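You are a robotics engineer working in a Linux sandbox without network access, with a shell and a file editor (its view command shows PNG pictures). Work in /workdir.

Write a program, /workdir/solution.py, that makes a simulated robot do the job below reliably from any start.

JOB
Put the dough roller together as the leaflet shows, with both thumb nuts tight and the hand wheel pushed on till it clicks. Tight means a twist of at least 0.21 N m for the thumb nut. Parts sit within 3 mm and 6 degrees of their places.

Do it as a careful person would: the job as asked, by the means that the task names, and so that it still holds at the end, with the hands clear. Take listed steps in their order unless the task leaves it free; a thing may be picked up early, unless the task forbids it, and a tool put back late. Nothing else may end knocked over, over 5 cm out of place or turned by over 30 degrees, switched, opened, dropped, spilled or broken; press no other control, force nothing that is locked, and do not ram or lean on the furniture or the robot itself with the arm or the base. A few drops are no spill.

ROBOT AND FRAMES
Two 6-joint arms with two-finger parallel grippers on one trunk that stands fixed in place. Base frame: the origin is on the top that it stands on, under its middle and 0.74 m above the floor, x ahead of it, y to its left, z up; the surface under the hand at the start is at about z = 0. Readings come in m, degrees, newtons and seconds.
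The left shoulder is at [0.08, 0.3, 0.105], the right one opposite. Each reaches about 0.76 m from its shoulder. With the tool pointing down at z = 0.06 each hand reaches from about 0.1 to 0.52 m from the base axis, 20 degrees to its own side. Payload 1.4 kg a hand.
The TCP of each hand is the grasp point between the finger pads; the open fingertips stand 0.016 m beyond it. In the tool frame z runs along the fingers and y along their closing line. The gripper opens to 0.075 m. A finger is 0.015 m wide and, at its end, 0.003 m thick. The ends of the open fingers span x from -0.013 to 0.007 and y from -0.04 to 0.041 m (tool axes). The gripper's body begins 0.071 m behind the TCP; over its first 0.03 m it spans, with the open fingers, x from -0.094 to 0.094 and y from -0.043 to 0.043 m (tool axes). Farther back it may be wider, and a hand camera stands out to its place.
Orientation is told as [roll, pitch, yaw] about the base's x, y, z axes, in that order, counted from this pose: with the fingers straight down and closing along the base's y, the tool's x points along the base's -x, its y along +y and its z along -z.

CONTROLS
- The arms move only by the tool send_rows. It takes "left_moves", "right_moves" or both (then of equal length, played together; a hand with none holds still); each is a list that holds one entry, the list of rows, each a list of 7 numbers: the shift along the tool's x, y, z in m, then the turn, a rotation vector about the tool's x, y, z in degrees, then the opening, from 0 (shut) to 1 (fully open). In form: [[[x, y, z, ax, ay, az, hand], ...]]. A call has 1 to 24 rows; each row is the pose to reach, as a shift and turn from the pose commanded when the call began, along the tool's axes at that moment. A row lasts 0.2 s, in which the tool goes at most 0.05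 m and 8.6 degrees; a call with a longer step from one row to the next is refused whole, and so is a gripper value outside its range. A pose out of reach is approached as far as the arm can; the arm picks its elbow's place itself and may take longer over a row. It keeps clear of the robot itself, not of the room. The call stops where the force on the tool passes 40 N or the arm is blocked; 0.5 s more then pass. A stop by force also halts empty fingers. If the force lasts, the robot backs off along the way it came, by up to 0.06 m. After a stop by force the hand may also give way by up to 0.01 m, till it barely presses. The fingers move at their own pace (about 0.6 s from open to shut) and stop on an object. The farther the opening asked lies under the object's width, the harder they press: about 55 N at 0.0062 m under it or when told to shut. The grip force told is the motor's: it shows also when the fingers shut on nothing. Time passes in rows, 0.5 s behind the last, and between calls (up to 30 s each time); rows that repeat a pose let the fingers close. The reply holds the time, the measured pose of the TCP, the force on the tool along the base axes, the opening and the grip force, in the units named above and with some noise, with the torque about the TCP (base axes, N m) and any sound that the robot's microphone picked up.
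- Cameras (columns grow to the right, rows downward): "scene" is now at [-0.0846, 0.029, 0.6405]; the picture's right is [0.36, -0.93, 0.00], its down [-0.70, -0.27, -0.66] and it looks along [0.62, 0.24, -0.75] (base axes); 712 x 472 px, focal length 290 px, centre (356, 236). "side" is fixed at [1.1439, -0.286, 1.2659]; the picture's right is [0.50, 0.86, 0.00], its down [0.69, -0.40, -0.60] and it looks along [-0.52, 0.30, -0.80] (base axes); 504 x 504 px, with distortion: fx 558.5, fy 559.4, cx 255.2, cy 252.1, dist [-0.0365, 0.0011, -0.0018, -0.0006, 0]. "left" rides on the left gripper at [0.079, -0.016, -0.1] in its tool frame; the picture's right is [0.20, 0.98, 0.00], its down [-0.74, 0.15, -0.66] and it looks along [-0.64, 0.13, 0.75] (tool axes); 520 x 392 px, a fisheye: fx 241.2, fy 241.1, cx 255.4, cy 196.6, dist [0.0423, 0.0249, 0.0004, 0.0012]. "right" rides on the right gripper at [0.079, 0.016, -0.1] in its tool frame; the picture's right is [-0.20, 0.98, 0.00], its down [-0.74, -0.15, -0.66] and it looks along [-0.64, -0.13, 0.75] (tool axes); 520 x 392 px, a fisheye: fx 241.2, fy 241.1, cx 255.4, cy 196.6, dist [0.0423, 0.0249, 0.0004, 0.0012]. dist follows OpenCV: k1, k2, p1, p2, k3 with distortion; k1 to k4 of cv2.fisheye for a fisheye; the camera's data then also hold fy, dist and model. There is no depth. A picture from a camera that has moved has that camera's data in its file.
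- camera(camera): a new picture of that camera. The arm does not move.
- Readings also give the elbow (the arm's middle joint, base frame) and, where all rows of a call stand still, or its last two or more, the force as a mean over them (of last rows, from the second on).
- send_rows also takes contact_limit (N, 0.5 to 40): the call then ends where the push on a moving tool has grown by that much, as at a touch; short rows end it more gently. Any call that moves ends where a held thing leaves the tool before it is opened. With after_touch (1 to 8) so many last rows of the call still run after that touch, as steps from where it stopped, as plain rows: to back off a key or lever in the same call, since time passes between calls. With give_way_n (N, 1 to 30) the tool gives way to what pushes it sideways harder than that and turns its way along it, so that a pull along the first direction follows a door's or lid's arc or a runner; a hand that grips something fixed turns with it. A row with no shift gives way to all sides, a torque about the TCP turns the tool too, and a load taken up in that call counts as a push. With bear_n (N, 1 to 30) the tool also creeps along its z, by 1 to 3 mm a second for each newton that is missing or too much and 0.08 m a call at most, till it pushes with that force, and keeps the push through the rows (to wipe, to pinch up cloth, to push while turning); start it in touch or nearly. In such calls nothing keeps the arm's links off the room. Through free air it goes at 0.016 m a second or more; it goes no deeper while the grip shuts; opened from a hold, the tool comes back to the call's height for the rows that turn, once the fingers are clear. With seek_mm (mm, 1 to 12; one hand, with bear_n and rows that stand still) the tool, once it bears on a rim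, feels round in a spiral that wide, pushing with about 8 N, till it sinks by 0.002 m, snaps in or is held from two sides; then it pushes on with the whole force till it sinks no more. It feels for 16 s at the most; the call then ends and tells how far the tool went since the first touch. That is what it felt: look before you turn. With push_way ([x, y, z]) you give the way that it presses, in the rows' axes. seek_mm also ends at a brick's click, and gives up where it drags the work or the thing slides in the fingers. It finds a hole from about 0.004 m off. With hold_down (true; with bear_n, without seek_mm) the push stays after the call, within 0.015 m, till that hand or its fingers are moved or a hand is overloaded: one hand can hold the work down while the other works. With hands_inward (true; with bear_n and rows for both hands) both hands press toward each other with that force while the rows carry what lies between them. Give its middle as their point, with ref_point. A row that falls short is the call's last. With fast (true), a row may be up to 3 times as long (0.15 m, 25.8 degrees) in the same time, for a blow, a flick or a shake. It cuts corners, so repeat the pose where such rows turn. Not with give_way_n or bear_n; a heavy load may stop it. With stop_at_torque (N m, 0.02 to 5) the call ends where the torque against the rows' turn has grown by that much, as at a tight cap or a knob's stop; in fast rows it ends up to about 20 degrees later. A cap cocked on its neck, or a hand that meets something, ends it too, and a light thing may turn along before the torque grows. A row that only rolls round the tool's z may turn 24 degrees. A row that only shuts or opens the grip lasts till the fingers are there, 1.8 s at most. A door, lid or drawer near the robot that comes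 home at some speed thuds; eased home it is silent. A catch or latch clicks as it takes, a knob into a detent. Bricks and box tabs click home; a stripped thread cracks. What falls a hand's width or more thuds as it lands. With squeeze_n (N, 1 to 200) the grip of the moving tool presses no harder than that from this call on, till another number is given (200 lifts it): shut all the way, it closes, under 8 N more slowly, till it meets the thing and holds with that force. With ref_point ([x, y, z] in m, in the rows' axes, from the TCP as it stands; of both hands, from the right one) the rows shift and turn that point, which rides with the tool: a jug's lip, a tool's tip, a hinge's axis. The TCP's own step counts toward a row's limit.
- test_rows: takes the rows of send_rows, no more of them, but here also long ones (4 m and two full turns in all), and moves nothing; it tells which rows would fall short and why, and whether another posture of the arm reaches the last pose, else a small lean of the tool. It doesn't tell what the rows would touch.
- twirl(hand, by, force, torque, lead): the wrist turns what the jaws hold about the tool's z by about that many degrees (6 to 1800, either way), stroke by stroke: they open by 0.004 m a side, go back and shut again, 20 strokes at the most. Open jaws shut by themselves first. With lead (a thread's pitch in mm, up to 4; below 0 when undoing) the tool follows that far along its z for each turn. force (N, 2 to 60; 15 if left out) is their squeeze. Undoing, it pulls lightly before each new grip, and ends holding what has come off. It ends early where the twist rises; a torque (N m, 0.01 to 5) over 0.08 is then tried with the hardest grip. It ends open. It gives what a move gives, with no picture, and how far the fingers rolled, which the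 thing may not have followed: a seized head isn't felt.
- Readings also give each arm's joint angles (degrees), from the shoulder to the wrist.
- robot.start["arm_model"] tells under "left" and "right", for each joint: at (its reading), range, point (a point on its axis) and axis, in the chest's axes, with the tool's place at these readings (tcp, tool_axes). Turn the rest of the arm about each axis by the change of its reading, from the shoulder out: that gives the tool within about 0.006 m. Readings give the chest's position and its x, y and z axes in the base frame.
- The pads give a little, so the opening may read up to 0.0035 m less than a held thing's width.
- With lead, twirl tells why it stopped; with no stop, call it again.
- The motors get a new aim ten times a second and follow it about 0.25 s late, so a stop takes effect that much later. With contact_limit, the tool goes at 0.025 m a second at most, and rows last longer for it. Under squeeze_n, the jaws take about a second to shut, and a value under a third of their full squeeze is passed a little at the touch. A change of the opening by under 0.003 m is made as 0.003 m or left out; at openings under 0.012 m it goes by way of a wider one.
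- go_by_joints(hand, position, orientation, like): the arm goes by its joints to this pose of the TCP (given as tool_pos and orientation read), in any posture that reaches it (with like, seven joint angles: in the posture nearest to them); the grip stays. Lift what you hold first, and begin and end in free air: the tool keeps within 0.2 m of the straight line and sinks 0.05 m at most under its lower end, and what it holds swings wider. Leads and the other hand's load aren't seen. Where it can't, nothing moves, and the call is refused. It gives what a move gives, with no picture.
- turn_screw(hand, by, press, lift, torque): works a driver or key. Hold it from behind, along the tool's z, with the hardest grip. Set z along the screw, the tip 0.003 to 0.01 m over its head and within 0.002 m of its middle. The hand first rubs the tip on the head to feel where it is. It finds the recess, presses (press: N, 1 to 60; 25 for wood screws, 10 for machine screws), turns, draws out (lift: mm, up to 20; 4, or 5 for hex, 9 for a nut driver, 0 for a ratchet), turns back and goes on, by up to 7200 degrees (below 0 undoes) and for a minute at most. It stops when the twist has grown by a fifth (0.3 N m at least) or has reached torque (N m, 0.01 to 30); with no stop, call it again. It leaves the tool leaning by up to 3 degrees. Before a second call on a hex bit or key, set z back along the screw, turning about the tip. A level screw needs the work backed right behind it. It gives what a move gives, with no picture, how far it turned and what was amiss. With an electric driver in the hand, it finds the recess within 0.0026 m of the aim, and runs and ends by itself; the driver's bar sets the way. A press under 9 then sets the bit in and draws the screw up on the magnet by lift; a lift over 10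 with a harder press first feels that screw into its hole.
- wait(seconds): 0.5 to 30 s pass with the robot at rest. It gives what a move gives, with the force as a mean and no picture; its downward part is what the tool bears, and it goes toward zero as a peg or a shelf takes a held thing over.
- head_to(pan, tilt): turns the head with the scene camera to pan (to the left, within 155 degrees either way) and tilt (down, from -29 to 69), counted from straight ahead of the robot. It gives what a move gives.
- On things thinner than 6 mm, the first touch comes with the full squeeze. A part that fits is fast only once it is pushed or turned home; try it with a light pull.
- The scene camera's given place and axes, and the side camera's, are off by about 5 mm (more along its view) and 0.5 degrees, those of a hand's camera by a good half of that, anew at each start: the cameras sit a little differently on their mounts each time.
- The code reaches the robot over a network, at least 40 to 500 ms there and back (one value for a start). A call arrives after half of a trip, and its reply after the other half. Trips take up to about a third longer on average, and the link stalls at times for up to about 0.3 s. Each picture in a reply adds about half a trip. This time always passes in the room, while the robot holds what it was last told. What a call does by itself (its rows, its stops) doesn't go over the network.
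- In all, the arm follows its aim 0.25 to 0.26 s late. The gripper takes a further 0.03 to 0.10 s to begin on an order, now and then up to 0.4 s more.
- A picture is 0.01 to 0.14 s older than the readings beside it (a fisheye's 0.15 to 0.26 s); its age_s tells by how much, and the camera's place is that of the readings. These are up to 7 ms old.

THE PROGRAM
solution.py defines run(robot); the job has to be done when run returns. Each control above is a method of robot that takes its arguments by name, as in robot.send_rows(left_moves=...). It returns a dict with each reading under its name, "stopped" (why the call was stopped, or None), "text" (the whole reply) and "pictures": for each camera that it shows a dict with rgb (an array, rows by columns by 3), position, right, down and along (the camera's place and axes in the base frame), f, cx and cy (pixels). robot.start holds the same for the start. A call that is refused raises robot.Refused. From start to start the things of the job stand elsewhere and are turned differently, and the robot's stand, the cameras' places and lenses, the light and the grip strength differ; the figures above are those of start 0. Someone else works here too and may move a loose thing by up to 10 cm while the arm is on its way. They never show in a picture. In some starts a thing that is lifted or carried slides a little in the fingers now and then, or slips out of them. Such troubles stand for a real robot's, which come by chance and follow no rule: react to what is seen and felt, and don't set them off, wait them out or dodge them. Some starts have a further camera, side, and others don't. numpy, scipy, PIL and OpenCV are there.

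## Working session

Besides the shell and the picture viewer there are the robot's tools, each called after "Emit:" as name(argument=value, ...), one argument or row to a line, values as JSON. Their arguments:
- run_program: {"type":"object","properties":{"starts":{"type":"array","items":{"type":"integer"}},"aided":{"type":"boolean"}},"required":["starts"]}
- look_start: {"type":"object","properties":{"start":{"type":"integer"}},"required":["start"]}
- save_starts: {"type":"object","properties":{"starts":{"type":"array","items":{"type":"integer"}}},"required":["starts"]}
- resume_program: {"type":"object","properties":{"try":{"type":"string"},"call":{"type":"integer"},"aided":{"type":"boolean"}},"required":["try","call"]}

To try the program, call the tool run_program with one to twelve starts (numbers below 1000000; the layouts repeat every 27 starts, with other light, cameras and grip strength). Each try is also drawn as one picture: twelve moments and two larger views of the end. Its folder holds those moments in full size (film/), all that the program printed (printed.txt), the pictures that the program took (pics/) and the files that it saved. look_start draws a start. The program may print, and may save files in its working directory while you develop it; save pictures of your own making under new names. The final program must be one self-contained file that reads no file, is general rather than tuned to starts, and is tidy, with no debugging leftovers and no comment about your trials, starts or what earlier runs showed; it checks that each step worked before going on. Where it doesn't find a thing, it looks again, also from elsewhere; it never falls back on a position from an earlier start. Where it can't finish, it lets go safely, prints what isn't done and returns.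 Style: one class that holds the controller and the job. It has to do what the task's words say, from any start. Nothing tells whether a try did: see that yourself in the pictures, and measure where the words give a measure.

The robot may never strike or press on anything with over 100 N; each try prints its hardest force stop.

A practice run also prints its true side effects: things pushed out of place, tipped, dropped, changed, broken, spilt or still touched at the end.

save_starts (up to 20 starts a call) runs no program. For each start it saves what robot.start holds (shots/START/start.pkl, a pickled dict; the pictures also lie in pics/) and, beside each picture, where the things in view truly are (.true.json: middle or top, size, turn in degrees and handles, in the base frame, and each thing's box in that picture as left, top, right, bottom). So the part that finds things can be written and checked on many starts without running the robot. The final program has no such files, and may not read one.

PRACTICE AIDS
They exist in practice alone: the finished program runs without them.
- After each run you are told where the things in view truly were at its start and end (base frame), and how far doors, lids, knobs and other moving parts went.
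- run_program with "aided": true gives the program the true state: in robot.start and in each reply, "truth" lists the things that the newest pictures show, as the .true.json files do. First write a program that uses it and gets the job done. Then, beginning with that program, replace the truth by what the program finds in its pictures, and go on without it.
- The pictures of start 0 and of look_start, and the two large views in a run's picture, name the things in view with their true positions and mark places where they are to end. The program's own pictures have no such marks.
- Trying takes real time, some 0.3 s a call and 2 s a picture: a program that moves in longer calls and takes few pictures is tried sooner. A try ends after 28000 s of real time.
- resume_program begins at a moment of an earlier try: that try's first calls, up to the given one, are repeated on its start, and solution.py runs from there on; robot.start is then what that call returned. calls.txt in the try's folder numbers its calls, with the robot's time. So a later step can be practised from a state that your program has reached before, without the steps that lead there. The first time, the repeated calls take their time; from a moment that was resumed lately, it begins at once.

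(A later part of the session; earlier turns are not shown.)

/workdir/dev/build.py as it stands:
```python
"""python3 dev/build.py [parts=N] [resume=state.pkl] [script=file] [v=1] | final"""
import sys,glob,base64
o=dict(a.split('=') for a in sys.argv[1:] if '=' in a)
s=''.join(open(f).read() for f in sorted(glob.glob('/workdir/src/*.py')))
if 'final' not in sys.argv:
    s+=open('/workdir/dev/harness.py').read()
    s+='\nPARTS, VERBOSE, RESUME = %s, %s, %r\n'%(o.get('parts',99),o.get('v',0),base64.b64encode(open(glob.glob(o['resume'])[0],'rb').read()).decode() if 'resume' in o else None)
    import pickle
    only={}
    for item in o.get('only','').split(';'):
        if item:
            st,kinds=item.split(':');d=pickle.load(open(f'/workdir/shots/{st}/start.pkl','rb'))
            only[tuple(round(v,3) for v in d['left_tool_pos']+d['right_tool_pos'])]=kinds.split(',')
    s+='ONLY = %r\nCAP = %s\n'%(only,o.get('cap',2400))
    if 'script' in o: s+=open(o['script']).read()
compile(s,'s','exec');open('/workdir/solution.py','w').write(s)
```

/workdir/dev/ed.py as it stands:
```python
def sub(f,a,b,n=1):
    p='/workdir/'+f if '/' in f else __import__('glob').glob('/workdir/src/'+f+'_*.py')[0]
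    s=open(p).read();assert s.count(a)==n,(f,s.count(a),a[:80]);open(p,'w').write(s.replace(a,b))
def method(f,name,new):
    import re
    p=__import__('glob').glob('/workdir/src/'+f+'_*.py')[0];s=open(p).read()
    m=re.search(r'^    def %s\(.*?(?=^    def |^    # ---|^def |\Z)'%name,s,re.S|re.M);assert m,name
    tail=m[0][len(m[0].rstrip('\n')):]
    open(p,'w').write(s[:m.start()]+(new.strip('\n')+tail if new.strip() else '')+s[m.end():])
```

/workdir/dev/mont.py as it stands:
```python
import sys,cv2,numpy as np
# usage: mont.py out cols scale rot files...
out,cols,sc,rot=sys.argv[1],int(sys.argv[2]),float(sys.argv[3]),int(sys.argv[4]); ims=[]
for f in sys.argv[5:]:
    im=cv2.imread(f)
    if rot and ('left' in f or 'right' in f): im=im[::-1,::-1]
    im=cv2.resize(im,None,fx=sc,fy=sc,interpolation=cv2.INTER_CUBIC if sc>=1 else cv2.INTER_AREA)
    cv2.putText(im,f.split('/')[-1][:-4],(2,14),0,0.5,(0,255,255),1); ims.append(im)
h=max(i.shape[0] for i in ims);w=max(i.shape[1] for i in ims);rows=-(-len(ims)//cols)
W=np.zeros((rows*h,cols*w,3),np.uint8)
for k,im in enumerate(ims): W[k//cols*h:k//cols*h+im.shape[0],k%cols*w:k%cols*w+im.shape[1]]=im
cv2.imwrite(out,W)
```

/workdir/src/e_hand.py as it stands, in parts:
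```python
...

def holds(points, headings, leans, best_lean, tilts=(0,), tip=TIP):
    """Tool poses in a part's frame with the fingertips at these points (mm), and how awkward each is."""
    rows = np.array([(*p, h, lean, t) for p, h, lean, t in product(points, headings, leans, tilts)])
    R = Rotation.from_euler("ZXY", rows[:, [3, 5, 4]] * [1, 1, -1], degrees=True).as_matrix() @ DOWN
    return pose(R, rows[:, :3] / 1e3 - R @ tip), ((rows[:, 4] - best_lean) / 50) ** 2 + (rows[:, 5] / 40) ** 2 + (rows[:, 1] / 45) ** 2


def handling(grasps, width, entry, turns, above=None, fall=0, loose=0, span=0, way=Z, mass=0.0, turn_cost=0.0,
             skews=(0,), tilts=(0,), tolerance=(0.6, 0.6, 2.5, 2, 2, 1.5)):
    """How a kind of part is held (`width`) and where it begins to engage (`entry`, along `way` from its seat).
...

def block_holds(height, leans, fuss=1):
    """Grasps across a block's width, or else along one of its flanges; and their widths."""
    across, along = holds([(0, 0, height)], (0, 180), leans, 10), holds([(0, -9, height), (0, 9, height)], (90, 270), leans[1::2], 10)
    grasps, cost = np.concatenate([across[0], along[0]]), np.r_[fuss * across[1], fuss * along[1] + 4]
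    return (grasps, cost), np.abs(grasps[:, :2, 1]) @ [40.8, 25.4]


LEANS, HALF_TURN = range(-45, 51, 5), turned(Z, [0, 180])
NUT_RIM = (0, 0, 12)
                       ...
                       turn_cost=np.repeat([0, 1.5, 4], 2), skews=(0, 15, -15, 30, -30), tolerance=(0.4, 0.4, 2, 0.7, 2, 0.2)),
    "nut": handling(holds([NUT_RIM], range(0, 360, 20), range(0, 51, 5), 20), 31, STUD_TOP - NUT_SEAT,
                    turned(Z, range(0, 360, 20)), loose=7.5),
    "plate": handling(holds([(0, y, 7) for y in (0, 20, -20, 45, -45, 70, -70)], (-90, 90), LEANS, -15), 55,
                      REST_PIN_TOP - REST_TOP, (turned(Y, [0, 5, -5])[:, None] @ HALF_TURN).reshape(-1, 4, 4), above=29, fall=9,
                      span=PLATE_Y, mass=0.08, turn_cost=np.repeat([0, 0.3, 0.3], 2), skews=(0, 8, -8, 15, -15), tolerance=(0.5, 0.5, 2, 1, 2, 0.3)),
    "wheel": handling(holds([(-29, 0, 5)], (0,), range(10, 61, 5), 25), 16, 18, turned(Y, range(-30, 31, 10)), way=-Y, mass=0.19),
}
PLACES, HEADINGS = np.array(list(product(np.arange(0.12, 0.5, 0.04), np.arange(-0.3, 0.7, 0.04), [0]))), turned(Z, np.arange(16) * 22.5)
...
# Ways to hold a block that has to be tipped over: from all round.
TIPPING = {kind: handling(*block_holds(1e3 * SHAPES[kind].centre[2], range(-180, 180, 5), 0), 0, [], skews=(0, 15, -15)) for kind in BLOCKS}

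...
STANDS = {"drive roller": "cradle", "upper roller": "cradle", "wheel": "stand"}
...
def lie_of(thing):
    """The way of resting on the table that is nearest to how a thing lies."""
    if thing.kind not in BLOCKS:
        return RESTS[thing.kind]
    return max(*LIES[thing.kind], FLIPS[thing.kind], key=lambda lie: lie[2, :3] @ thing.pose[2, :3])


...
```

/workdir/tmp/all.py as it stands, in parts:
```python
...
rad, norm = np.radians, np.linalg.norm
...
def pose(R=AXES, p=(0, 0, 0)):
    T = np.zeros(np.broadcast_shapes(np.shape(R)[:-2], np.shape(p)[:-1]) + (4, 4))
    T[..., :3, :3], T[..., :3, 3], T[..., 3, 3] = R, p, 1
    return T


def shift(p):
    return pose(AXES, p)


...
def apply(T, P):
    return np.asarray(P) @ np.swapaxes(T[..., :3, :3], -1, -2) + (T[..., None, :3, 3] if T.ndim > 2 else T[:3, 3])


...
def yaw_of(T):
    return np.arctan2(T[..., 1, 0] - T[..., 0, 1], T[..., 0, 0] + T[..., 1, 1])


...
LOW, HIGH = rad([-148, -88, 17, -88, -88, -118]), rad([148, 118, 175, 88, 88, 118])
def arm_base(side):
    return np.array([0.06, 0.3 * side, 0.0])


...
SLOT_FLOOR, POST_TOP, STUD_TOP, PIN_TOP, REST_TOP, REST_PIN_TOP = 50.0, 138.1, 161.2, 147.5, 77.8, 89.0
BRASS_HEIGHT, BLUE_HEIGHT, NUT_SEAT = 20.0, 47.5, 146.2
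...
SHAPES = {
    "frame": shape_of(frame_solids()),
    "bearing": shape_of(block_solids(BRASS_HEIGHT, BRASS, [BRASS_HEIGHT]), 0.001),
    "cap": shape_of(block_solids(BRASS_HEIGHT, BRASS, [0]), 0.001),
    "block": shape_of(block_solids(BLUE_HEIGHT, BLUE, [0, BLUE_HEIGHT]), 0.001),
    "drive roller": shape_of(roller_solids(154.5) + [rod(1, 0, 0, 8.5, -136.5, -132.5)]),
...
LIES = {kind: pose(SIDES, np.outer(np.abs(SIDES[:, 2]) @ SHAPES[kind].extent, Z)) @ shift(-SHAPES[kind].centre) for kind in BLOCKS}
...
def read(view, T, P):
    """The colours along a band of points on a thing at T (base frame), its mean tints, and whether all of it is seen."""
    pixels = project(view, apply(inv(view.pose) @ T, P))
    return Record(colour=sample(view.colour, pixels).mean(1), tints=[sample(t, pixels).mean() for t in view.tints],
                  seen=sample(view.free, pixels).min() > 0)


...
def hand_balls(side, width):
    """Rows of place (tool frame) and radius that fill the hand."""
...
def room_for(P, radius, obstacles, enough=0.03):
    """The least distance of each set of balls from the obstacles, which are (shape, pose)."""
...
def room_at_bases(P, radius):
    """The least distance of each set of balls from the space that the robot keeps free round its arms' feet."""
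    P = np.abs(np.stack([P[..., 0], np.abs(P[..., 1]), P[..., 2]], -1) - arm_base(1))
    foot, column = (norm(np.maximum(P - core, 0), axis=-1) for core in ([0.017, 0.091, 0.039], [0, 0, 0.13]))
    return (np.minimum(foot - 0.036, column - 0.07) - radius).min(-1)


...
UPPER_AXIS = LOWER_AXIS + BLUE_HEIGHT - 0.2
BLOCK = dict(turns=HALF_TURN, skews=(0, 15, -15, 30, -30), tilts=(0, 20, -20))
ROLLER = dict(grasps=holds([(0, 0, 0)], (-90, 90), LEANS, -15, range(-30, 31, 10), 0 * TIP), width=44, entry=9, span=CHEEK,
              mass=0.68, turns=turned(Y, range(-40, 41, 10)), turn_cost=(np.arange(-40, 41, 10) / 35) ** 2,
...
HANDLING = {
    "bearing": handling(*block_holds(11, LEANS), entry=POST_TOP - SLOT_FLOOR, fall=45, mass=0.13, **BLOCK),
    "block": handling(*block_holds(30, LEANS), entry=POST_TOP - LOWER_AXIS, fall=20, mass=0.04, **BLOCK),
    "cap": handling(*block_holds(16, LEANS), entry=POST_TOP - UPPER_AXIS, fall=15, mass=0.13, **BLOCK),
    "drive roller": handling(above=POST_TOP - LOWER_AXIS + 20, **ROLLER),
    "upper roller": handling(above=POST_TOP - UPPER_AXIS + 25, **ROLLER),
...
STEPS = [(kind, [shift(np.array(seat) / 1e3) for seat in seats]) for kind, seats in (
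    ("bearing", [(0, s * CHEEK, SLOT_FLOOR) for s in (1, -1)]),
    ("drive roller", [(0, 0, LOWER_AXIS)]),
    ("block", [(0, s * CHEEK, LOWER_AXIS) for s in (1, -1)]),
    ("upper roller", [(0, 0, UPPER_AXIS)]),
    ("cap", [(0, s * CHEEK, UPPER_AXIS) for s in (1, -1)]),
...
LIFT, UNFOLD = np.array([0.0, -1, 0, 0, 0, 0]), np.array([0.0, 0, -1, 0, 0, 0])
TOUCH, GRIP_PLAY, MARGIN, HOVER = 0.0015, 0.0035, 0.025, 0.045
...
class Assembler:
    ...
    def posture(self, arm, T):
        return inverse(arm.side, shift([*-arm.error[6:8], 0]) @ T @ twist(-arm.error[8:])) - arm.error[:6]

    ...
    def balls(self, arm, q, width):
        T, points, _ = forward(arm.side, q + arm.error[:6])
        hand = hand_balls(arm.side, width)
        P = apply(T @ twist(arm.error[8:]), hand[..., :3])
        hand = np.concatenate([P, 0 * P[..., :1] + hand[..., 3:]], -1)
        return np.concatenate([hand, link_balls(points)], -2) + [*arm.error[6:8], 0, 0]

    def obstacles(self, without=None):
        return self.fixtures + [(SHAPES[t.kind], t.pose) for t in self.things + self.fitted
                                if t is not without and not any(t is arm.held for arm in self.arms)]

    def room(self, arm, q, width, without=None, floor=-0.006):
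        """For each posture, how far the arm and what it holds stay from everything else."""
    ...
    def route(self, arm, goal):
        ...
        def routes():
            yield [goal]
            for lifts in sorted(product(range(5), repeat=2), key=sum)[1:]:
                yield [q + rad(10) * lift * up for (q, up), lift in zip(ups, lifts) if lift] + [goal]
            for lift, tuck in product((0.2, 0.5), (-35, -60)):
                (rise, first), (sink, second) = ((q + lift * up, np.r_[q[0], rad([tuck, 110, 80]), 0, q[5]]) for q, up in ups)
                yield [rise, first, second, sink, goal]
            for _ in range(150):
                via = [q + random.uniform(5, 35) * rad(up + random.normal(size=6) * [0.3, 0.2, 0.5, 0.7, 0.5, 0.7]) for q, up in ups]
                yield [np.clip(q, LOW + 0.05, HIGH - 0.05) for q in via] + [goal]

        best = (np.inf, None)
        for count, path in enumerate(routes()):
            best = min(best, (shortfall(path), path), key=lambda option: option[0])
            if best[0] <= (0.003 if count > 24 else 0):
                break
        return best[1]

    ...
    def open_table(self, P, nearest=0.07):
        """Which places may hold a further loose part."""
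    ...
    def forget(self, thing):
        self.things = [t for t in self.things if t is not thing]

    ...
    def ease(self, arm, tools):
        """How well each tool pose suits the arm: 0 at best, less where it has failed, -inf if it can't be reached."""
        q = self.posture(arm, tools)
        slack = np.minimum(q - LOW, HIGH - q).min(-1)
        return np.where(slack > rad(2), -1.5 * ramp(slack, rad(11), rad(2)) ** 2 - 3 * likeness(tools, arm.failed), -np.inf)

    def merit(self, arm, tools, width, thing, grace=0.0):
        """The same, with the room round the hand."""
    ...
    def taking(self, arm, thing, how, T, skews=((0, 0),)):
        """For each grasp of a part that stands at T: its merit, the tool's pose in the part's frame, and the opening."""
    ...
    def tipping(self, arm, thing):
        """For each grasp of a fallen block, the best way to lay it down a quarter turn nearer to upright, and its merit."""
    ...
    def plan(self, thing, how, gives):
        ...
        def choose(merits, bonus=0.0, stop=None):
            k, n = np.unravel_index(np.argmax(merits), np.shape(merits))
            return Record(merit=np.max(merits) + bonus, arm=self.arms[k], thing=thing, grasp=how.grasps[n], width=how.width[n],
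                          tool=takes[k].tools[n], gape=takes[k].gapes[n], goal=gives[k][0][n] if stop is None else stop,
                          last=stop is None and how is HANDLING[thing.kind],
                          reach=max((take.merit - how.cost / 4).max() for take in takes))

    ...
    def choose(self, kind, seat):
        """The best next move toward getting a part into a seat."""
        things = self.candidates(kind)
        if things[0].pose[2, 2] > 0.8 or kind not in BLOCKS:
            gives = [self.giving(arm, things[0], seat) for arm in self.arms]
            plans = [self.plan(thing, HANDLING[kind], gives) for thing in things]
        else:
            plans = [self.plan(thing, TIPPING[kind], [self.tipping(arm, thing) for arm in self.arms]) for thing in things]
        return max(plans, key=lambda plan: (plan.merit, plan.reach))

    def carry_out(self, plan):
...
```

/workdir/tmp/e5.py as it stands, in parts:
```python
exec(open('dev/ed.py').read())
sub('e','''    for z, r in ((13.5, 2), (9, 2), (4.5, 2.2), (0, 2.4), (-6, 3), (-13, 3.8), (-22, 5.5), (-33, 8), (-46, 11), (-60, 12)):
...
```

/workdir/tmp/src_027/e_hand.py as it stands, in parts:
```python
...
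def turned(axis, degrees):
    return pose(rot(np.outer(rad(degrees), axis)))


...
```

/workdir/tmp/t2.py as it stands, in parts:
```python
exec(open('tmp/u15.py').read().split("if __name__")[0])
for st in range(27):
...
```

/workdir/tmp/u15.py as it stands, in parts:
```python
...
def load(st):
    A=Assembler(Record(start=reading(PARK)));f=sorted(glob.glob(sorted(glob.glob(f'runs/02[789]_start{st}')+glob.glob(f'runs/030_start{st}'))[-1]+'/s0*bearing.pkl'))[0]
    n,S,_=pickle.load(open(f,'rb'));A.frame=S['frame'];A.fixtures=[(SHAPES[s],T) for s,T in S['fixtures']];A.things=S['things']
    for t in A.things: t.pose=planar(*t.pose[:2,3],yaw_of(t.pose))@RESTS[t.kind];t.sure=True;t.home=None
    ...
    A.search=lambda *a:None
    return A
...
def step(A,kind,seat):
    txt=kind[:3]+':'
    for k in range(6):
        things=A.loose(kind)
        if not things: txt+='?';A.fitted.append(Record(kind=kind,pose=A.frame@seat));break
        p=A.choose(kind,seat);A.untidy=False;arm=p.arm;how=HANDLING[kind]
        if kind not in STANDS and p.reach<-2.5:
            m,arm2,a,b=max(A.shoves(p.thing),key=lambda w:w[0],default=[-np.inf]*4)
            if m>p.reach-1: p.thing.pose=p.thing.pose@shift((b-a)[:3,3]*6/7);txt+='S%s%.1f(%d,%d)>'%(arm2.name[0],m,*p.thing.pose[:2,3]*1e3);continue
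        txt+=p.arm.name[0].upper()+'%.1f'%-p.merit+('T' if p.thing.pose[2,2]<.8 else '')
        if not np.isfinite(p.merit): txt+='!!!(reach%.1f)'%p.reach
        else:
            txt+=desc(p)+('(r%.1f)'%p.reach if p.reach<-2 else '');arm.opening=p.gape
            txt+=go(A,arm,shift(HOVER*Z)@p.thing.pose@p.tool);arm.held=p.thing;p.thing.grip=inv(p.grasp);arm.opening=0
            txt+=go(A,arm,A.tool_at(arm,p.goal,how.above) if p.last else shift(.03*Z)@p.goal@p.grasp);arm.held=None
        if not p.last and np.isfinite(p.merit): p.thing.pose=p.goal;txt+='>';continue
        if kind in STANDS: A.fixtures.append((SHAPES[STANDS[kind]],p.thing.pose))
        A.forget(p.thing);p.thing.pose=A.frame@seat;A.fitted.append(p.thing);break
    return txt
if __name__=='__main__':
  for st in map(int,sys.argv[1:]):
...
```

```bash
cd /workdir && cat > tmp/v2.py <<'E'
exec(open('tmp/u15.py').read().split("if __name__")[0])
def why(A,t):
    how=HANDLING[t.kind];print(t.kind,t.pose[:2,3],np.degrees(yaw_of(t.pose)).round(),'frame',A.frame[:2,3],np.degrees(yaw_of(A.frame)).round())
    names={id(s):k for k,s in SHAPES.items()}
    for arm in A.arms:
        tools=t.pose@how.grasps;q=A.posture(arm,tools);e=A.ease(arm,tools);e2=A.ease(arm,shift(HOVER*Z)@tools);hand=hand_balls(arm.side,how.width+.016)
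        rb=room_at_bases(apply(tools,hand[...,:3]),hand[...,3]);r=A.room(arm,q,how.width+.016,t);r2=A.room(arm,A.posture(arm,shift(HOVER*Z)@tools),how.width+.016,t)
        tk=A.taking(arm,t,how,t.pose,how.skews);b=A.balls(arm,q,how.width+.016);clash=room_for(apply(how.grasps,hand[...,:3]),hand[...,3],[(SHAPES[t.kind],np.eye(4))])
        for n in np.argsort(-np.where(np.isfinite(e+e2),np.minimum(r,r2),-9))[:3]:
            o=min(A.obstacles(t),key=lambda o:room_for(b[n:n+1,:,:3],b[n:n+1,:,3],[o])[0])
            print('  ',arm.name,'z',tools[n,:3,2].round(2),'ease %.1f %.1f base %.1f room %.1f %.1f clash %.1f take %.1f'%(e[n],e2[n],rb[n]*1e3,r[n]*1e3,r2[n]*1e3,clash[n]*1e3,tk.merit[n]),np.degrees(q[n]).round(),names[id(o[0])])
if __name__=='__main__':
  for st,kind in ((3,'wheel'),(10,'nut'),(19,'wheel'),(19,'bridge')):
    A=load(st);print(st);order=[k for k,_ in STEPS];A.things=[t for t in A.things if order.index(t.kind)>=order.index(kind)]
    for t in A.things:
        if t.kind==kind: why(A,t)
E
python3 tmp/v2.py; python3 dev/mont.py tmp/a.png 2 1 0 runs/029_start3/pics/0[01]*_scene.png runs/029_start10/pics/0[01]*_scene.png; ls runs/029_start3/pics/*scene.png runs/029_start10/pics/*scene.png
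```

```text
3
wheel [0.4388 0.3592] -154.0 frame [0.4066 0.2057] 6.0
   left z [-0.16 -0.08 -0.98] ease -inf -inf base 255.3 room -17.8 -1.5 clash -9.6 take -inf [ 10.  32.  76.  82.  -3. 164.] frame
   left z [-0.23 -0.11 -0.97] ease -inf -inf base 263.0 room -12.5 4.4 clash -6.1 take -inf [ 10.  37.  67.  90.  -4. 165.] frame
   left z [-0.31 -0.15 -0.94] ease -inf -inf base 271.2 room -9.2 11.0 clash -2.6 take -inf [ 11.  44.  57.  99.  -5. 166.] frame
   right z [-0.16 -0.08 -0.98] ease -inf -inf base 255.3 room -17.9 -14.7 clash -9.6 take -inf [  59.   73.   17.   98.    5. -147.] frame
   right z [-0.23 -0.11 -0.97] ease -inf -inf base 263.0 room -17.0 -5.1 clash -6.1 take -inf [  59.   74.   17.  102.    8. -148.] frame
   right z [-0.31 -0.15 -0.94] ease -inf -inf base 271.2 room -19.3 -1.5 clash -2.6 take -inf [  58.   74.   17.  106.   10. -149.] frame
10
nut [0.701  0.0574] -3.0 frame [0.4198 0.1539] 3.0
   left z [ 0.  0. -1.] ease -inf -inf base 512.5 room -31.6 -4.8 clash 7.8 take -inf [-20.  76.  17.  87.   0. -17.] frame
   left z [ 0.09 -0.   -1.  ] ease -inf -inf base 501.1 room -29.5 -6.5 clash 7.8 take -inf [-20.  75.  17.  83.   1. -17.] frame
   left z [ 0.17 -0.01 -0.98] ease -inf -inf base 490.4 room -26.6 3.3 clash 7.8 take -inf [-20.  75.  17.  79.   3. -17.] frame
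   right z [ 0.  0. -1.] ease -inf -inf base 504.8 room -37.9 -9.6 clash 7.8 take -inf [27. 76. 17. 87.  0. 30.] frame
   right z [ 0.09 -0.   -1.  ] ease -inf -inf base 493.3 room -36.6 -7.8 clash 7.8 take -inf [28. 76. 17. 83. -3. 31.] frame
   right z [ 0.17 -0.01 -0.98] ease -inf -inf base 482.5 room -34.5 -5.1 clash 7.8 take -inf [29. 76. 17. 79. -5. 31.] frame
nut [ 0.5472 -0.1572] -3.0 frame [0.4198 0.1539] 3.0
   left z [ 0.56 -0.52 -0.64] ease -0.0 -0.0 base 318.4 room -7.7 30.0 clash 7.8 take -inf [-43.  62.  47.  21.   0.  -0.] plate
   left z [ 0.  0. -1.] ease -inf -inf base 328.9 room -27.6 -6.1 clash 7.8 take -inf [-41.  75.  17.  88.   0. -38.] plate
   left z [ 0.17 -0.01 -0.98] ease -inf -inf base 310.0 room -23.6 -1.8 clash 7.8 take -inf [-42.  74.  17.  81.   6. -39.] plate
   right z [ 0.26 -0.01 -0.97] ease -0.0 -0.0 base 312.8 room 13.5 30.0 clash 7.8 take -0.0 [16. 55. 47. 64. -5. 19.] wheel
   right z [ 0.25  0.08 -0.97] ease -0.0 -0.0 base 300.7 room 13.5 30.0 clash 7.8 take 0.0 [16. 54. 48. 63.  0. -1.] wheel
   right z [ 0.24 -0.1  -0.97] ease -0.0 -0.9 base 336.6 room 13.5 30.0 clash 7.8 take -0.4 [17. 56. 44. 68. -9. 38.] wheel
19
wheel [ 0.1958 -0.1189] -9.0 frame [0.4071 0.1007] -44.0
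   left z [ 0.17 -0.03 -0.98] ease -0.0 -0.5 base 77.1 room 30.0 30.0 clash -9.6 take -inf [-74.  36.  68.  71.   9. -65.] frame
   left z [ 0.26 -0.04 -0.97] ease -0.0 -0.1 base 77.1 room 29.6 29.6 clash -6.1 take -inf [-76.  34.  72.  68.  14. -66.] mast
   left z [ 0.34 -0.05 -0.94] ease -0.0 -0.0 base 75.7 room 20.6 20.5 clash -2.6 take -inf [-78.  32.  75.  65.  19. -68.] mast
   right z [ 0.17 -0.03 -0.98] ease -0.0 -0.0 base 77.1 room 19.8 19.8 clash -9.6 take -inf [ 57. -12. 127.  61.  -9.  65.] mast
   right z [ 0.26 -0.04 -0.97] ease -0.0 -0.0 base 77.1 room 13.5 13.5 clash -6.1 take -inf [ 61. -13. 128.  60. -14.  69.] mast
   right z [ 0.34 -0.05 -0.94] ease -0.0 -0.0 base 75.7 room 8.1 8.1 clash -2.6 take -inf [ 65. -15. 129.  60. -19.  73.] mast
19
bridge [0.6663 0.5035] 35.0 frame [0.4071 0.1007] -44.0
   left z [-0.41  0.58 -0.71] ease -inf -inf base 541.2 room -20.1 11.6 clash -14.2 take -inf [  6.  83.  17. 106.  38.  52.] frame
   left z [-0.37  0.52 -0.77] ease -inf -inf base 537.1 room -14.2 17.6 clash -5.2 take -inf [  7.  82.  17. 103.  34.  55.] frame
   left z [-0.33  0.47 -0.82] ease -inf -inf base 533.0 room -14.3 17.6 clash 4.4 take -inf [  7.  80.  17. 101.  30.  57.] frame
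   right z [-0.41  0.58 -0.71] ease -inf -inf base 541.2 room -34.9 -24.6 clash -14.2 take -inf [ 44.  84.  17.  71.  44. 102.] frame
   right z [-0.37  0.52 -0.77] ease -inf -inf base 541.2 room -31.7 -27.3 clash -5.2 take -inf [ 45.  83.  17.  72.  39. 102.] frame
   right z [-0.33  0.47 -0.82] ease -inf -inf base 541.1 room -34.6 -27.3 clash 4.4 take -inf [ 45.  82.  17.  74.  34. 102.] frame
runs/029_start10/pics/000_scene.png
runs/029_start10/pics/013_scene.png
runs/029_start10/pics/016_scene.png
runs/029_start10/pics/022_scene.png
runs/029_start3/pics/000_scene.png
runs/029_start3/pics/013_scene.png
runs/029_start3/pics/015_scene.png
runs/029_start3/pics/021_scene.png
```

```bash
cd /workdir && cat > tmp/e6.py <<'E'
exec(open('dev/ed.py').read())
s=open('src/e_hand.py').read();a=s.index('def block_holds');b=s.index('LEANS, HALF_TURN')
s=s[:a]+'''def or_else(usual, spare):
    return np.concatenate([usual[0], spare[0]]), np.r_[usual[1], spare[1] + 4]


def block_holds(height, leans, best_lean=10):
    """Grasps across a block's width, or else along one of its flanges; and their widths."""
    grasps = or_else(holds([(0, 0, height)], (0, 180), leans, best_lean),
                     holds([(0, -9, height), (0, 9, height)], (90, 270), leans[1::2], best_lean))
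    return grasps, np.abs(grasps[0][:, :2, 1]) @ [40.8, 25.4]


'''+s[b:]
open('src/e_hand.py','w').write(s)
sub('e','def holds(points, headings, leans, best_lean, tilts','def holds(points, headings, leans, best_lean=None, tilts')
sub('e','''    return pose(R, rows[:, :3] / 1e3 - R @ tip), ((rows[:, 4] - best_lean) / 50) ** 2 + (rows[:, 5] / 40) ** 2 + (rows[:, 1] / 45) ** 2
''','''    slant = 0 if best_lean is None else rows[:, 4] - best_lean
    return pose(R, rows[:, :3] / 1e3 - R @ tip), (slant / 50) ** 2 + (rows[:, 5] / 40) ** 2 + (rows[:, 1] / 45) ** 2
''')
sub('e','range(-180, 180, 5), 0), 0, []','range(-180, 180, 5), None), 0, []')
sub('e','''    "nut": handling(holds([NUT_RIM], range(0, 360, 20), range(0, 51, 5), 20), 31, STUD_TOP - NUT_SEAT,
                    turned(Z, range(0, 360, 20)), loose=7.5),''','''    "nut": handling(holds([NUT_RIM], range(0, 360, 20), range(0, 57, 4), 20), 31, STUD_TOP - NUT_SEAT,
                    turned(Z, range(0, 360, 20)), loose=7.5, tilts=(0, 15, -15)),''')
sub('e','turned(Y, [0, 5, -5])','turned(Y, [0, 5, -5, -10])')
sub('e','np.repeat([0, 0.3, 0.3], 2)','np.repeat([0, 0.3, 0.3, 1.5], 2)')
sub('e','''handling(holds([(-29, 0, 5)], (0,), range(10, 61, 5), 25), 16, 18, turned(Y, range(-30, 31, 10)), way=-Y, mass=0.19),''',
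'''handling(or_else(holds([(-29, 0, 5)], (0,), range(10, 61, 5), 25), holds([(0, -26, 29)], (-90, 90), LEANS, 0, (0, 20, -20))),
                      16, 18, turned(Y, range(-40, 41, 10)), way=-Y, mass=0.19),''')
method('g','tipping','''
    def moving(self, thing, righting):
        """A plan to lay a part down at a roomy place: as it lies, or a quarter turn nearer to upright."""
        how, lies, gives = TIPPING.get(thing.kind, HANDLING[thing.kind]), lie_of(thing), []
        if righting:
            lies = LIES[thing.kind][1:] if thing.pose[2, 2] < -0.5 else LIES[thing.kind][0]
        P = PLACES[self.open_table(PLACES, 0.18)]
        room = room_for(P[:, None], 0.0, self.obstacles(thing), 0.12)
        for arm in self.arms:
            place = P[np.argmax(room - 0.4 * np.abs(norm(P - arm_base(arm.side), axis=1) - 0.3))]
            stops = (shift(place) @ HEADINGS[:, None] @ lies).reshape(-1, 4, 4)
            merit = self.merit(arm, stops[:, None] @ how.grasps, how.width + 0.016, thing)
            if righting:
                merit += merit[:, how.grasps[:, 2, 2] < -0.6].max(1, keepdims=True)
            gives.append((stops[merit.argmax(0)], merit.max(0) - how.cost / 4))
        return Record(**vars(self.plan(thing, how, gives)) | {"last": False})

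    def reach(self, thing):
        """The merit of the best grasp of a part."""
        how = HANDLING[thing.kind] if lie_of(thing)[2, 2] > 0.5 else TIPPING[thing.kind]
        return max((self.taking(arm, thing, how, thing.pose, how.skews).merit - how.cost / 4).max() for arm in self.arms)

    def clearing(self, thing, reach):
        """A plan to move away a neighbour that makes a part hard to reach, if there is one."""
        for other in sorted(self.things, key=lambda t: norm((t.pose - thing.pose)[:3, 3]))[1:4]:
            self.forget(other)
            gain = self.reach(thing) - max(reach, -6)
            self.things.append(other)
            if gain > 1 and other.kind not in STANDS:
                plan = self.moving(other, False)
                if plan.merit > max(reach, -6):
                    return plan
''')
sub('g','''                          last=stop is None and how is HANDLING[thing.kind],
                          reach=''','''                          last=stop is None, reach=''')
sub('h','''[self.plan(thing, TIPPING[kind], [self.tipping(arm, thing) for arm in self.arms]) for thing in things]
        return max(plans, key=lambda plan: (plan.merit, plan.reach))
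''','''[self.moving(thing, True) for thing in things]
        plan = max(plans, key=lambda plan: (plan.merit, plan.reach))
        return plan.reach < -2.5 and self.clearing(plan.thing, plan.reach) or plan
''')
sub('tmp/u15.py','how=HANDLING[kind]','how=HANDLING[kind];txt+="" if p.thing.kind==kind and p.thing.pose[2,2]>0 else "{%s}"%p.thing.kind')
E
python3 tmp/e6.py; export OMP_NUM_THREADS=1 OPENBLAS_NUM_THREADS=1; (timeout 550 python3 tmp/u15.py 3 10 8 1 > tmp/o1.txt 2>&1 &  timeout 550 python3 tmp/u15.py 15 19 26 25 > tmp/o2.txt 2>&1; wait; cat tmp/o1.txt tmp/o2.txt)
```

```text
3 36s bea:L0.7 bea:R1.7 dri:L0.9 blo:L0.6 blo:L1.2 upp:L0.1 cap:L2.7 cap:L0.5 bri:L2.0y25 nut:L0.0 nut:L0.0 pla:L1.7 pla:R2.1>L0.5 whe:L4.4y-26
10 29s bea:L0.7 bea:R4.5k24(r-3.2) dri:L0.4 blo:L0.8 blo:R0.8 upp:L0.2 cap:L2.9 cap:R0.8 bri:L1.6y25 nut:L1.0 nut:L1.3 pla:L2.2y20 pla:R1.9 whe:R1.1
8 31s bea:L0.8 bea:R0.9 dri:L0.2 blo:L0.6 blo:R2.1>R0.6 upp:L0.2 cap:R4.4>L2.9 cap:R0.6 bri:L2.0y-25 nut:L0.0 nut:R0.1 pla:R6.3y20 pla:R2.0y-20 whe:R1.1
1 35s bea:L0.7[ROUTE 5] bea:R1.3 dri:L0.2 blo:L0.6 blo:R1.9 upp:L0.1 cap:L3.7 cap:L0.9 bri:L2.9y25 nut:L0.0 nut:L0.0 pla:L2.1 pla:L5.2k14y70(r-2.6)>L0.5 whe:R1.1
15 31s bea:L0.8 bea:L0.8 dri:L0.2 blo:L0.6 blo:R1.9>L0.4 upp:L0.2 cap:L2.9 cap:L0.5 bri:L5.2k15y55 nut:L0.3 nut:L0.4 pla:Linf!!!(reach-0.0) pla:R2.6y-20>L0.5 whe:R1.7
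19 49s bea:L2.9[ROUTE -9][ROUTE -34]>L0.8 bea:{plate}L0.0>Sl-3.4(11,150)>L3.5k24[ROUTE -12] dri:L1.4 blo:R2.3>L0.7[ROUTE 6] blo:R3.0y-9>L0.3 upp:L0.9 cap:L3.2 cap:R4.0k15y9(r-2.0)[ROUTE 2]>L0.4 bri:Sl-10.3(695,555)>Linf!!!(reach-inf) nut:L0.5 nut:Sr-2.4(67,-143)>L0.5 pla:R2.0y20 pla:L0.5 whe:L4.5y-26
26 47s bea:R2.2>L0.7 bea:Sr-8.2(140,-288)>{plate}R0.0>{bearing}R-0.0T[ROUTE -1]>R6.1k20y-9[ROUTE 0]>L0.8 dri:L0.2 blo:L0.6 blo:R1.6 upp:L0.1 cap:L3.1 cap:R0.6 bri:L1.7y-25 nut:L0.1 nut:R0.2[ROUTE 1] pla:R1.6y20 pla:R2.4y-45>L0.5 whe:R1.6
25 36s bea:R2.3>L0.7 bea:R2.2 dri:L0.2 blo:L0.6 blo:R1.1[ROUTE 3] upp:L0.1 cap:L3.7 cap:R0.6 bri:L2.3y-25 nut:L0.1 nut:L0.4 pla:L2.6y20 pla:Sr-4.0(606,-62)>L3.5y20[ROUTE 6]>L0.5 whe:R1.1
```

```bash
cd /workdir && cat > tmp/v5.py <<'E'
exec(open('tmp/v2.py').read().split("if __name__=='__main__':\n  for st,kind")[0])
A=load(26);why(A,min(A.things,key=lambda t:norm(t.pose[:2,3]*1e3-(128,-228))));print([(t.kind,(t.pose[:2,3]*1e3).round()) for t in A.things])
names={id(s):k for k,s in SHAPES.items()}
for st in (15,8,7,17):
    A=load(st);print(st,A.frame[:2,3],np.degrees(yaw_of(A.frame)));t=[t for t in A.things if t.kind=='plate'][0];A.things=[t]
    for kind,seats in STEPS[:7]:
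        for s in seats: A.fitted.append(Record(kind=kind,pose=A.frame@s))
    how=HANDLING['plate'];seat=STEPS[7][1][0]
    for arm in A.arms:
      for tilt in (0,-5,-10,-15,-20):
        S=seat@turned(Y,[tilt])[0];rows=[]
        for fall in (0,.003,.006,.009):
            tools=A.frame@shift(fall*Z)@S@how.grasps;up=A.frame@shift(.019*Z)@S@how.grasps;q=A.posture(arm,tools);qu=A.posture(arm,up)
            sl=np.degrees(np.minimum(qu-LOW,HIGH-qu).min(-1));r=A.room(arm,q,.059,t)*1e3;b=A.balls(arm,q,.059)
            n=np.argmax(np.minimum(sl-2,r+1.5));o=min(A.obstacles(t),key=lambda o:room_for(b[n:n+1,:,:3],b[n:n+1,:,3],[o])[0]);j=room_for(b[n,:,None,:3],b[n,:,None,3],[o]).argmin()
            rows.append((min(sl[n]-2,r[n]+1.5),'fall %d slack %.1f room %.1f'%(fall*1e3,sl[n],r[n]),np.degrees(qu[n]).round(),names[id(o[0])],(hand_balls(arm.side,.059)[min(j,191)]*1e3).round()))
        print('  ',arm.name,tilt,*max(rows,key=lambda r:r[0])[1:])
E
python3 tmp/v5.py
```

```text
bearing [ 0.1287 -0.2296] 77.0 frame [0.3407 0.0847] -14.0
   left z [-0.15 -0.63 -0.77] ease -0.0 -0.0 base -12.5 room -14.9 -6.7 clash 8.0 take -inf [-79.  36.  86.  20. -15.  19.] block
   left z [-0.16 -0.69 -0.71] ease -0.0 -0.0 base -11.4 room -17.9 -5.2 clash 8.0 take -inf [-78.  34.  94.  11. -18.  18.] block
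   left z [-0.18 -0.74 -0.64] ease -0.0 -0.0 base -11.0 room -19.3 -5.3 clash 8.0 take -inf [-78.  32. 100.   1. -20.  17.] block
   right z [ 0.  0. -1.] ease -0.0 -0.0 base -3.1 room -3.1 -3.1 clash 8.0 take -inf [ 26. -29. 149.  59.   0.  39.] wheel
   right z [-0.17  0.04 -0.98] ease -0.0 -0.0 base 5.3 room -4.3 5.3 clash 8.0 take -inf [ 19. -18. 146.  60.   5.  32.] wheel
   right z [-0.33  0.08 -0.94] ease -0.0 -0.0 base -6.4 room -6.4 -6.4 clash 8.0 take -inf [ 17. -10. 145.  62.  10.  29.] wheel
[('drive roller', array([337., 330.])), ('wheel', array([ 282., -234.])), ('plate', array([285., -95.])), ('plate', array([ 230., -406.])), ('block', array([ -27., -345.])), ('block', array([131., -58.])), ('cap', array([ 193., -187.])), ('cap', array([ 190., -241.])), ('bearing', array([ 129., -230.])), ('bearing', array([ 339., -345.])), ('nut', array([545., -12.])), ('nut', array([  16., -137.])), ('upper roller', array([334., 418.])), ('bridge', array([442., 534.]))]
15 [0.458  0.2058] -3.1165388326503076
   left 0 fall 9 slack 4.3 room 1.4 [ -9.  49.  41.  84. -45.  82.] upper roller [ -4. -40. -46.  11.]
   left -5 fall 9 slack 1.5 room -1.9 [ -3.  44.  44.  87. -15.  90.] bridge [-20. -41. -60.  12.]
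   left -10 fall 9 slack 12.0 room -7.3 [ -1.  36.  58.  76. -20.  92.] bridge [-53. -40. -46.  11.]
   left -15 fall 9 slack 14.9 room -12.0 [-27.  42.  51.  73.   6.  67.] bridge [-41. -40. -46.  11.]
   left -20 fall 9 slack 6.5 room -13.4 [-34.  52.  40.  82.  27.  57.] cap [-20. -41. -60.  12.]
   right 0 fall 9 slack -4.9 room -11.6 [ 53.  70.  17.  93.   0. -34.] frame [-36. -41. -60.  12.]
   right -5 fall 0 slack -6.0 room -9.3 [ 54.  71.  17.  94.  -7. -32.] frame [-36. -41. -60.  12.]
   right -10 fall 0 slack -7.3 room -8.4 [ 56.  71.  17.  95. -14. -30.] frame [-67. -41. -60.  12.]
   right -15 fall 9 slack -5.0 room -9.1 [ 57.  71.  17.  93. -18. -29.] frame [-41. -40. -46.  11.]
   right -20 fall 0 slack -6.9 room -8.7 [ 58.  72.  17.  95. -24. -25.] frame [-65. -29. -86.  14.]
8 [0.449  0.0923] -7.15526517046046
   left 0 fall 9 slack 7.5 room 1.4 [-23.  57.  28.  81. -43.  69.] upper roller [ -4. -40. -46.  11.]
   left -5 fall 9 slack 3.4 room -2.4 [-17.  48.  38.  85. -24.  80.] bridge [ -5. -41. -60.  12.]
   left -10 fall 9 slack 14.0 room -7.3 [-16.  39.  54.  74. -18.  81.] bridge [-53. -40. -46.  11.]
   left -15 fall 9 slack 22.0 room -12.0 [-13.  33.  66.  66.   1. -95.] bridge [-41.  40. -46.  11.]
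   left -20 fall 9 slack 30.1 room -13.4 [ -5.  29.  79.  53. -21. -88.] cap [-20.  41. -60.  12.]
   right 0 fall 9 slack 16.2 room 1.4 [ 31.  55.  33.  60.  34. -42.] upper roller [ -4.  40. -46.  11.]
   right -5 fall 9 slack 14.6 room -2.6 [ 34.  55.  32.  62.  26. -43.] upper roller [ -4.  40. -46.  11.]
   right -10 fall 9 slack 26.3 room -7.5 [ 33.  46.  45.  62.  16. -48.] nut [  2.  38. -76.   5.]
   right -15 fall 9 slack -9.5 room -13.0 [ 32.  40.  57.  65.  -1. 128.] bridge [-36. -41. -60.  12.]
   right -20 fall 9 slack -6.6 room -13.4 [ 30.  30.  78.  44.   5. 125.] cap [-20. -41. -60.  12.]
7 [0.443  0.0978] -6.905199792953935
   left 0 fall 9 slack 11.8 room 1.4 [-22.  52.  37.  76. -43.  69.] upper roller [ -4. -40. -46.  11.]
   left -5 fall 9 slack 3.9 room -0.9 [-15.  45.  43.  84. -19.  81.] bridge [-20. -41. -60.  12.]
   left -10 fall 9 slack 15.5 room -7.3 [-15.  37.  58.  72. -18.  81.] bridge [-53. -40. -46.  11.]
   left -15 fall 9 slack 22.8 room -12.0 [-12.  31.  69.  65.   1. -95.] bridge [-41.  40. -46.  11.]
   left -20 fall 9 slack 30.6 room -13.4 [ -4.  28.  81.  52. -21. -87.] cap [-20.  41. -60.  12.]
   right 0 fall 9 slack 18.5 room 1.4 [ 32.  54.  35.  58.  33. -41.] upper roller [ -4.  40. -46.  11.]
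   right -5 fall 9 slack 16.7 room -2.6 [ 35.  54.  34.  61.  26. -43.] upper roller [ -4.  40. -46.  11.]
   right -10 fall 9 slack 27.0 room -7.5 [ 34.  45.  46.  61.  16. -48.] nut [  2.  38. -76.   5.]
   right -15 fall 9 slack 56.6 room -13.2 [ 31.  30.  78.  31.  27. -49.] cap [ -5.  41. -60.  12.]
   right -20 fall 9 slack -7.2 room -13.4 [ 31.  30.  79.  44.   4. 125.] cap [-20. -41. -60.  12.]
17 [0.4148 0.066 ] -8.119305920868813
   left 0 fall 9 slack 7.2 room 3.5 [-20.  45.  46.  81. -34.  75.] upper roller [ -1. -38. -33.   8.]
   left -5 fall 9 slack 9.8 room -0.9 [-20.  39.  54.  78. -19.  77.] bridge [-20. -41. -60.  12.]
   left -10 fall 9 slack 19.7 room -7.3 [-21.  32.  65.  68. -17.  77.] bridge [-53. -40. -46.  11.]
   left -15 fall 9 slack 19.0 room -12.0 [-17.  27.  76.  63.   2. -99.] bridge [-41.  40. -46.  11.]
   left -20 fall 9 slack 26.8 room -13.4 [ -9.  23.  89.  48. -20. -91.] cap [-20.  41. -60.  12.]
   right 0 fall 9 slack 16.6 room 4.4 [ 33.  48.  40.  71.  22. -45.] upper roller [ -1.  38. -33.   8.]
   right -5 fall 9 slack 12.4 room -0.9 [ 35.  47.  40.  76.  11. -46.] bridge [-20.  41. -60.  12.]
   right -10 fall 9 slack 22.0 room -7.3 [ 36.  40.  53.  66.   8. -46.] bridge [-53.  40. -46.  11.]
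   right -15 fall 9 slack 60.9 room -13.2 [ 29.  20.  92.  27.  27. -49.] cap [ -5.  41. -60.  12.]
   right -20 fall 9 slack -6.9 room -13.4 [ 29.  20.  93.  39.   4. 125.] cap [-20. -41. -60.  12.]
```

```bash
cd /workdir && cat > tmp/v5.py <<'E'
exec(open('tmp/v2.py').read().split("if __name__=='__main__':\n  for st,kind")[0])
names={id(s):k for k,s in SHAPES.items()}
for st in (15,):
    A=load(st);print(st,A.frame[:2,3],np.degrees(yaw_of(A.frame)));t=[t for t in A.things if t.kind=='plate'][0];A.things=[t]
    for kind,seats in STEPS[:7]:
        for s in seats: A.fitted.append(Record(kind=kind,pose=A.frame@s))
    how=HANDLING['plate'];seat=STEPS[7][1][0];arm=A.arms[0];par=list(product((0,20,-20,45,-45,70,-70),(-90,90),LEANS))
    h=hand_balls(1,.071);fl=(apply(how.grasps,h[:,:3])[...,2]-h[:,3]).min(1)*1e3
    for tilt in (0,-2,-4,-6):
        S=seat@turned(Y,[tilt])[0];fall=.009
        tools=A.frame@shift(fall*Z)@S@how.grasps;up=A.frame@shift(.019*Z)@S@how.grasps;q=A.posture(arm,tools);qu=A.posture(arm,up)
        sl=np.degrees(np.minimum(qu-LOW,HIGH-qu).min(-1));sl0=np.degrees(np.minimum(q-LOW,HIGH-q).min(-1));r=A.room(arm,q,.059,t)*1e3
        for n in np.flatnonzero((sl>0)&(r>-2.5)): print(tilt,par[n],'slack %.1f %.1f room %.1f floor %.1f'%(sl[n],sl0[n],r[n],fl[n]),np.degrees(qu[n]).round())
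print([(st,(load(st).frame[:2,3]*1e3).round().tolist()) for st in range(27)])
E
python3 tmp/v5.py
```

```text
15 [0.458  0.2058] -3.1165388326503076
0 (-70, -90, 40) slack 1.8 5.2 room 2.6 floor 1.3 [-11.  51.  37.  86. -40.  80.]
0 (-70, -90, 45) slack 4.3 7.4 room 1.4 floor 1.1 [ -9.  49.  41.  84. -45.  82.]
0 (-70, -90, 50) slack 6.2 9.0 room -0.6 floor -0.7 [ -7.  48.  45.  82. -50.  83.]
-2 (-70, -90, 30) slack 1.5 5.2 room 0.6 floor 1.7 [-14.  50.  35.  86. -29.  77.]
-2 (-70, -90, 35) slack 4.7 7.9 room 1.5 floor 1.5 [-13.  48.  40.  83. -34.  79.]
-2 (-70, -90, 40) slack 7.2 10.1 room 0.7 floor 1.3 [-11.  47.  44.  81. -39.  80.]
-2 (-70, -90, 45) slack 9.2 12.0 room -0.9 floor 1.1 [ -9.  46.  48.  79. -44.  82.]
-4 (0, -90, 15) slack 0.3 3.7 room -1.2 floor 2.5 [-12.  47.  39.  88. -14.  81.]
-4 (0, -90, 40) slack 3.1 5.9 room -1.4 floor 1.3 [ -2.  45.  47.  85. -40.  91.]
-4 (0, 90, -5) slack 2.1 5.0 room -1.3 floor 2.9 [ -5.  45.  45.  86.  -5. -92.]
-4 (0, 90, 0) slack 0.3 3.4 room -1.1 floor 3.5 [ -7.  46.  42.  88.   0. -93.]
-4 (20, -90, 15) slack 0.3 3.6 room -1.2 floor 2.5 [ -9.  46.  40.  88. -14.  84.]
-4 (20, -90, 20) slack 1.0 4.2 room -1.2 floor 2.2 [ -7.  46.  42.  87. -20.  86.]
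-4 (20, -90, 25) slack 1.3 4.4 room -1.1 floor 2.0 [ -5.  45.  43.  87. -25.  88.]
-4 (20, -90, 30) slack 1.2 4.3 room -0.9 floor 1.7 [ -3.  45.  44.  87. -30.  90.]
-4 (20, -90, 35) slack 0.8 3.8 room -1.2 floor 1.5 [ -1.  46.  44.  87. -35.  92.]
-4 (-20, 90, -5) slack 2.1 5.1 room -1.3 floor 2.9 [ -7.  46.  44.  86.  -5. -94.]
-4 (-45, -90, 20) slack 1.6 5.2 room -1.2 floor 2.2 [-15.  49.  37.  86. -19.  77.]
-4 (-45, -90, 25) slack 4.2 7.4 room -2.4 floor 2.0 [-13.  46.  41.  84. -24.  79.]
-4 (-45, 90, -5) slack 1.6 4.7 room -1.3 floor 2.9 [-10.  47.  43.  86.  -4. -97.]
-4 (-70, -90, 30) slack 7.3 10.4 room -0.9 floor 1.7 [-15.  46.  43.  81. -29.  77.]
-4 (-70, -90, 35) slack 9.8 12.7 room -1.2 floor 1.5 [-13.  44.  47.  78. -34.  79.]
-4 (-70, -90, 40) slack 11.9 14.6 room -1.4 floor 1.3 [-11.  43.  50.  76. -39.  80.]
-4 (-70, 90, -5) slack 0.6 3.9 room -1.3 floor 2.9 [ -13.   48.   40.   87.   -4. -100.]
-6 (70, -90, 20) slack 3.1 6.0 room -2.3 floor 2.2 [ -1.  43.  47.  85. -20.  92.]
[(0, [397.0, 263.0]), (1, [405.0, 182.0]), (2, [334.0, 253.0]), (3, [407.0, 206.0]), (4, [400.0, 186.0]), (5, [319.0, 255.0]), (6, [428.0, 120.0]), (7, [443.0, 98.0]), (8, [449.0, 92.0]), (9, [398.0, 171.0]), (10, [420.0, 154.0]), (11, [356.0, 254.0]), (12, [390.0, 224.0]), (13, [440.0, 81.0]), (14, [354.0, 253.0]), (15, [458.0, 206.0]), (16, [432.0, 108.0]), (17, [415.0, 66.0]), (18, [430.0, 145.0]), (19, [407.0, 101.0]), (20, [430.0, 83.0]), (21, [418.0, 163.0]), (22, [390.0, 133.0]), (23, [407.0, 214.0]), (24, [358.0, 215.0]), (25, [402.0, 119.0]), (26, [341.0, 85.0])]
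```

```bash
cd /workdir && cat > tmp/e7.py <<'E'
exec(open('dev/ed.py').read())
sub('e','turned(Y, [0, 5, -5, -10])','turned(Y, [0, 5, -2.5, -5])')
sub('e','np.repeat([0, 0.3, 0.3, 1.5], 2)','np.repeat([0, 0.3, 0.1, 0.3], 2)')
sub('e','leans[1::2]','leans')
sub('e','tilts=(0, 20, -20))\nROLLER','tilts=(0, 10, -10, 20, -20))\nROLLER')
sub('e','range(-180, 180, 5), None)','range(-180, 180, 9), None)')
E
python3 tmp/e7.py; export OMP_NUM_THREADS=1 OPENBLAS_NUM_THREADS=1; (timeout 550 python3 tmp/u15.py 26 7 8 > tmp/o1.txt 2>&1 &  timeout 550 python3 tmp/u15.py 15 19 10 > tmp/o2.txt 2>&1; wait; cat tmp/o1.txt tmp/o2.txt)
```

```text
26 49s bea:R2.2>L0.7 bea:R5.2y-9(r-2.9)>L0.8 dri:L0.2 blo:L0.6 blo:R1.6 upp:L0.1 cap:L3.1 cap:R0.6 bri:L1.7y-25 nut:L0.1 nut:R0.2[ROUTE 1] pla:R3.2>L1.6 pla:R2.4y-45>L0.5 whe:R1.6
7 35s bea:L0.8 bea:L0.9 dri:L0.2 blo:L1.0 blo:L1.6 upp:L0.1 cap:L4.1 cap:R0.6 bri:L2.8>L1.3y25 nut:L0.0 nut:R0.1 pla:R5.2[ROUTE 4] pla:R3.9k7y-45>L0.5 whe:R1.1
8 32s bea:L0.8 bea:R0.9 dri:L0.2 blo:L0.6 blo:R2.1>R0.6 upp:L0.2 cap:R4.4>L2.9 cap:R0.6 bri:L2.0y-25 nut:L0.0 nut:R0.1 pla:R6.3y20 pla:R2.0y-20 whe:R1.1
15 34s bea:L0.8 bea:L0.8 dri:L0.2 blo:L0.6 blo:R1.9>L0.4 upp:L0.2 cap:L2.9 cap:L0.5 bri:L5.2k15y55 nut:L0.3 nut:L0.4 pla:L8.0y-70 pla:R2.6y-20>L0.5 whe:R1.7
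19 46s bea:L2.9[ROUTE -9][ROUTE -34]>L0.8 bea:Sl-3.4(11,150)>L2.2k18[ROUTE -14] dri:L1.4 blo:R2.3>L0.7 blo:R3.0y-9>L0.3[ROUTE 6] upp:L0.9 cap:L3.2 cap:R4.0k15y9(r-2.0)>L0.4 bri:Sl-10.3(695,555)>Linf!!!(reach-inf) nut:L0.5 nut:Sr-2.4(67,-143)>L0.5 pla:R2.0y20 pla:L0.5 whe:L4.5y-26
10 30s bea:L0.7 bea:L3.7k31(r-2.4) dri:L0.4 blo:L0.8 blo:R0.8 upp:L0.2 cap:L2.9 cap:R0.8 bri:L1.6y25 nut:L1.0 nut:L1.3 pla:L2.2y20 pla:R1.9 whe:R1.1
```

```bash
cd /workdir && cat > tmp/e7.py <<'E'
exec(open('dev/ed.py').read())
sub('f','''            for lift, tuck in product((0.2, 0.5), (-35, -60)):
                (rise, first), (sink, second) = ((q + lift * up, np.r_[q[0], rad([tuck, 110, 80]), 0, q[5]]) for q, up in ups)
                yield [rise, first, second, sink, goal]
''','''            for lift, tuck in product((0.05, 0.3), ([-40, 115, 85], [-65, 110, 85])):
                first, second = (np.r_[q[0], rad(tuck), q[4:]] for q in (start, goal))
                yield [start + lift * LIFT, first, second, goal + lift * LIFT, goal]
''')
sub('f','0.003 if count > 24','0.003 if count > 28')
E
python3 tmp/e7.py; export OMP_NUM_THREADS=1 OPENBLAS_NUM_THREADS=1; timeout 550 python3 tmp/u15.py 19; python3 dev/build.py cap=3000
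```

```text
19 47s bea:L2.9[ROUTE 2]>L0.8 bea:Sl-3.4(11,150)>L2.2k18 dri:L1.4 blo:R2.3>L0.7 blo:R3.0y-9>L0.3[ROUTE 6] upp:L0.9 cap:L3.2 cap:R4.0k15y9(r-2.0)>L0.4 bri:Sl-10.3(695,555)>Linf!!!(reach-inf) nut:L0.5 nut:Sr-2.4(67,-143)>L0.5 pla:R2.0y20 pla:L0.5 whe:L4.5y-26
```

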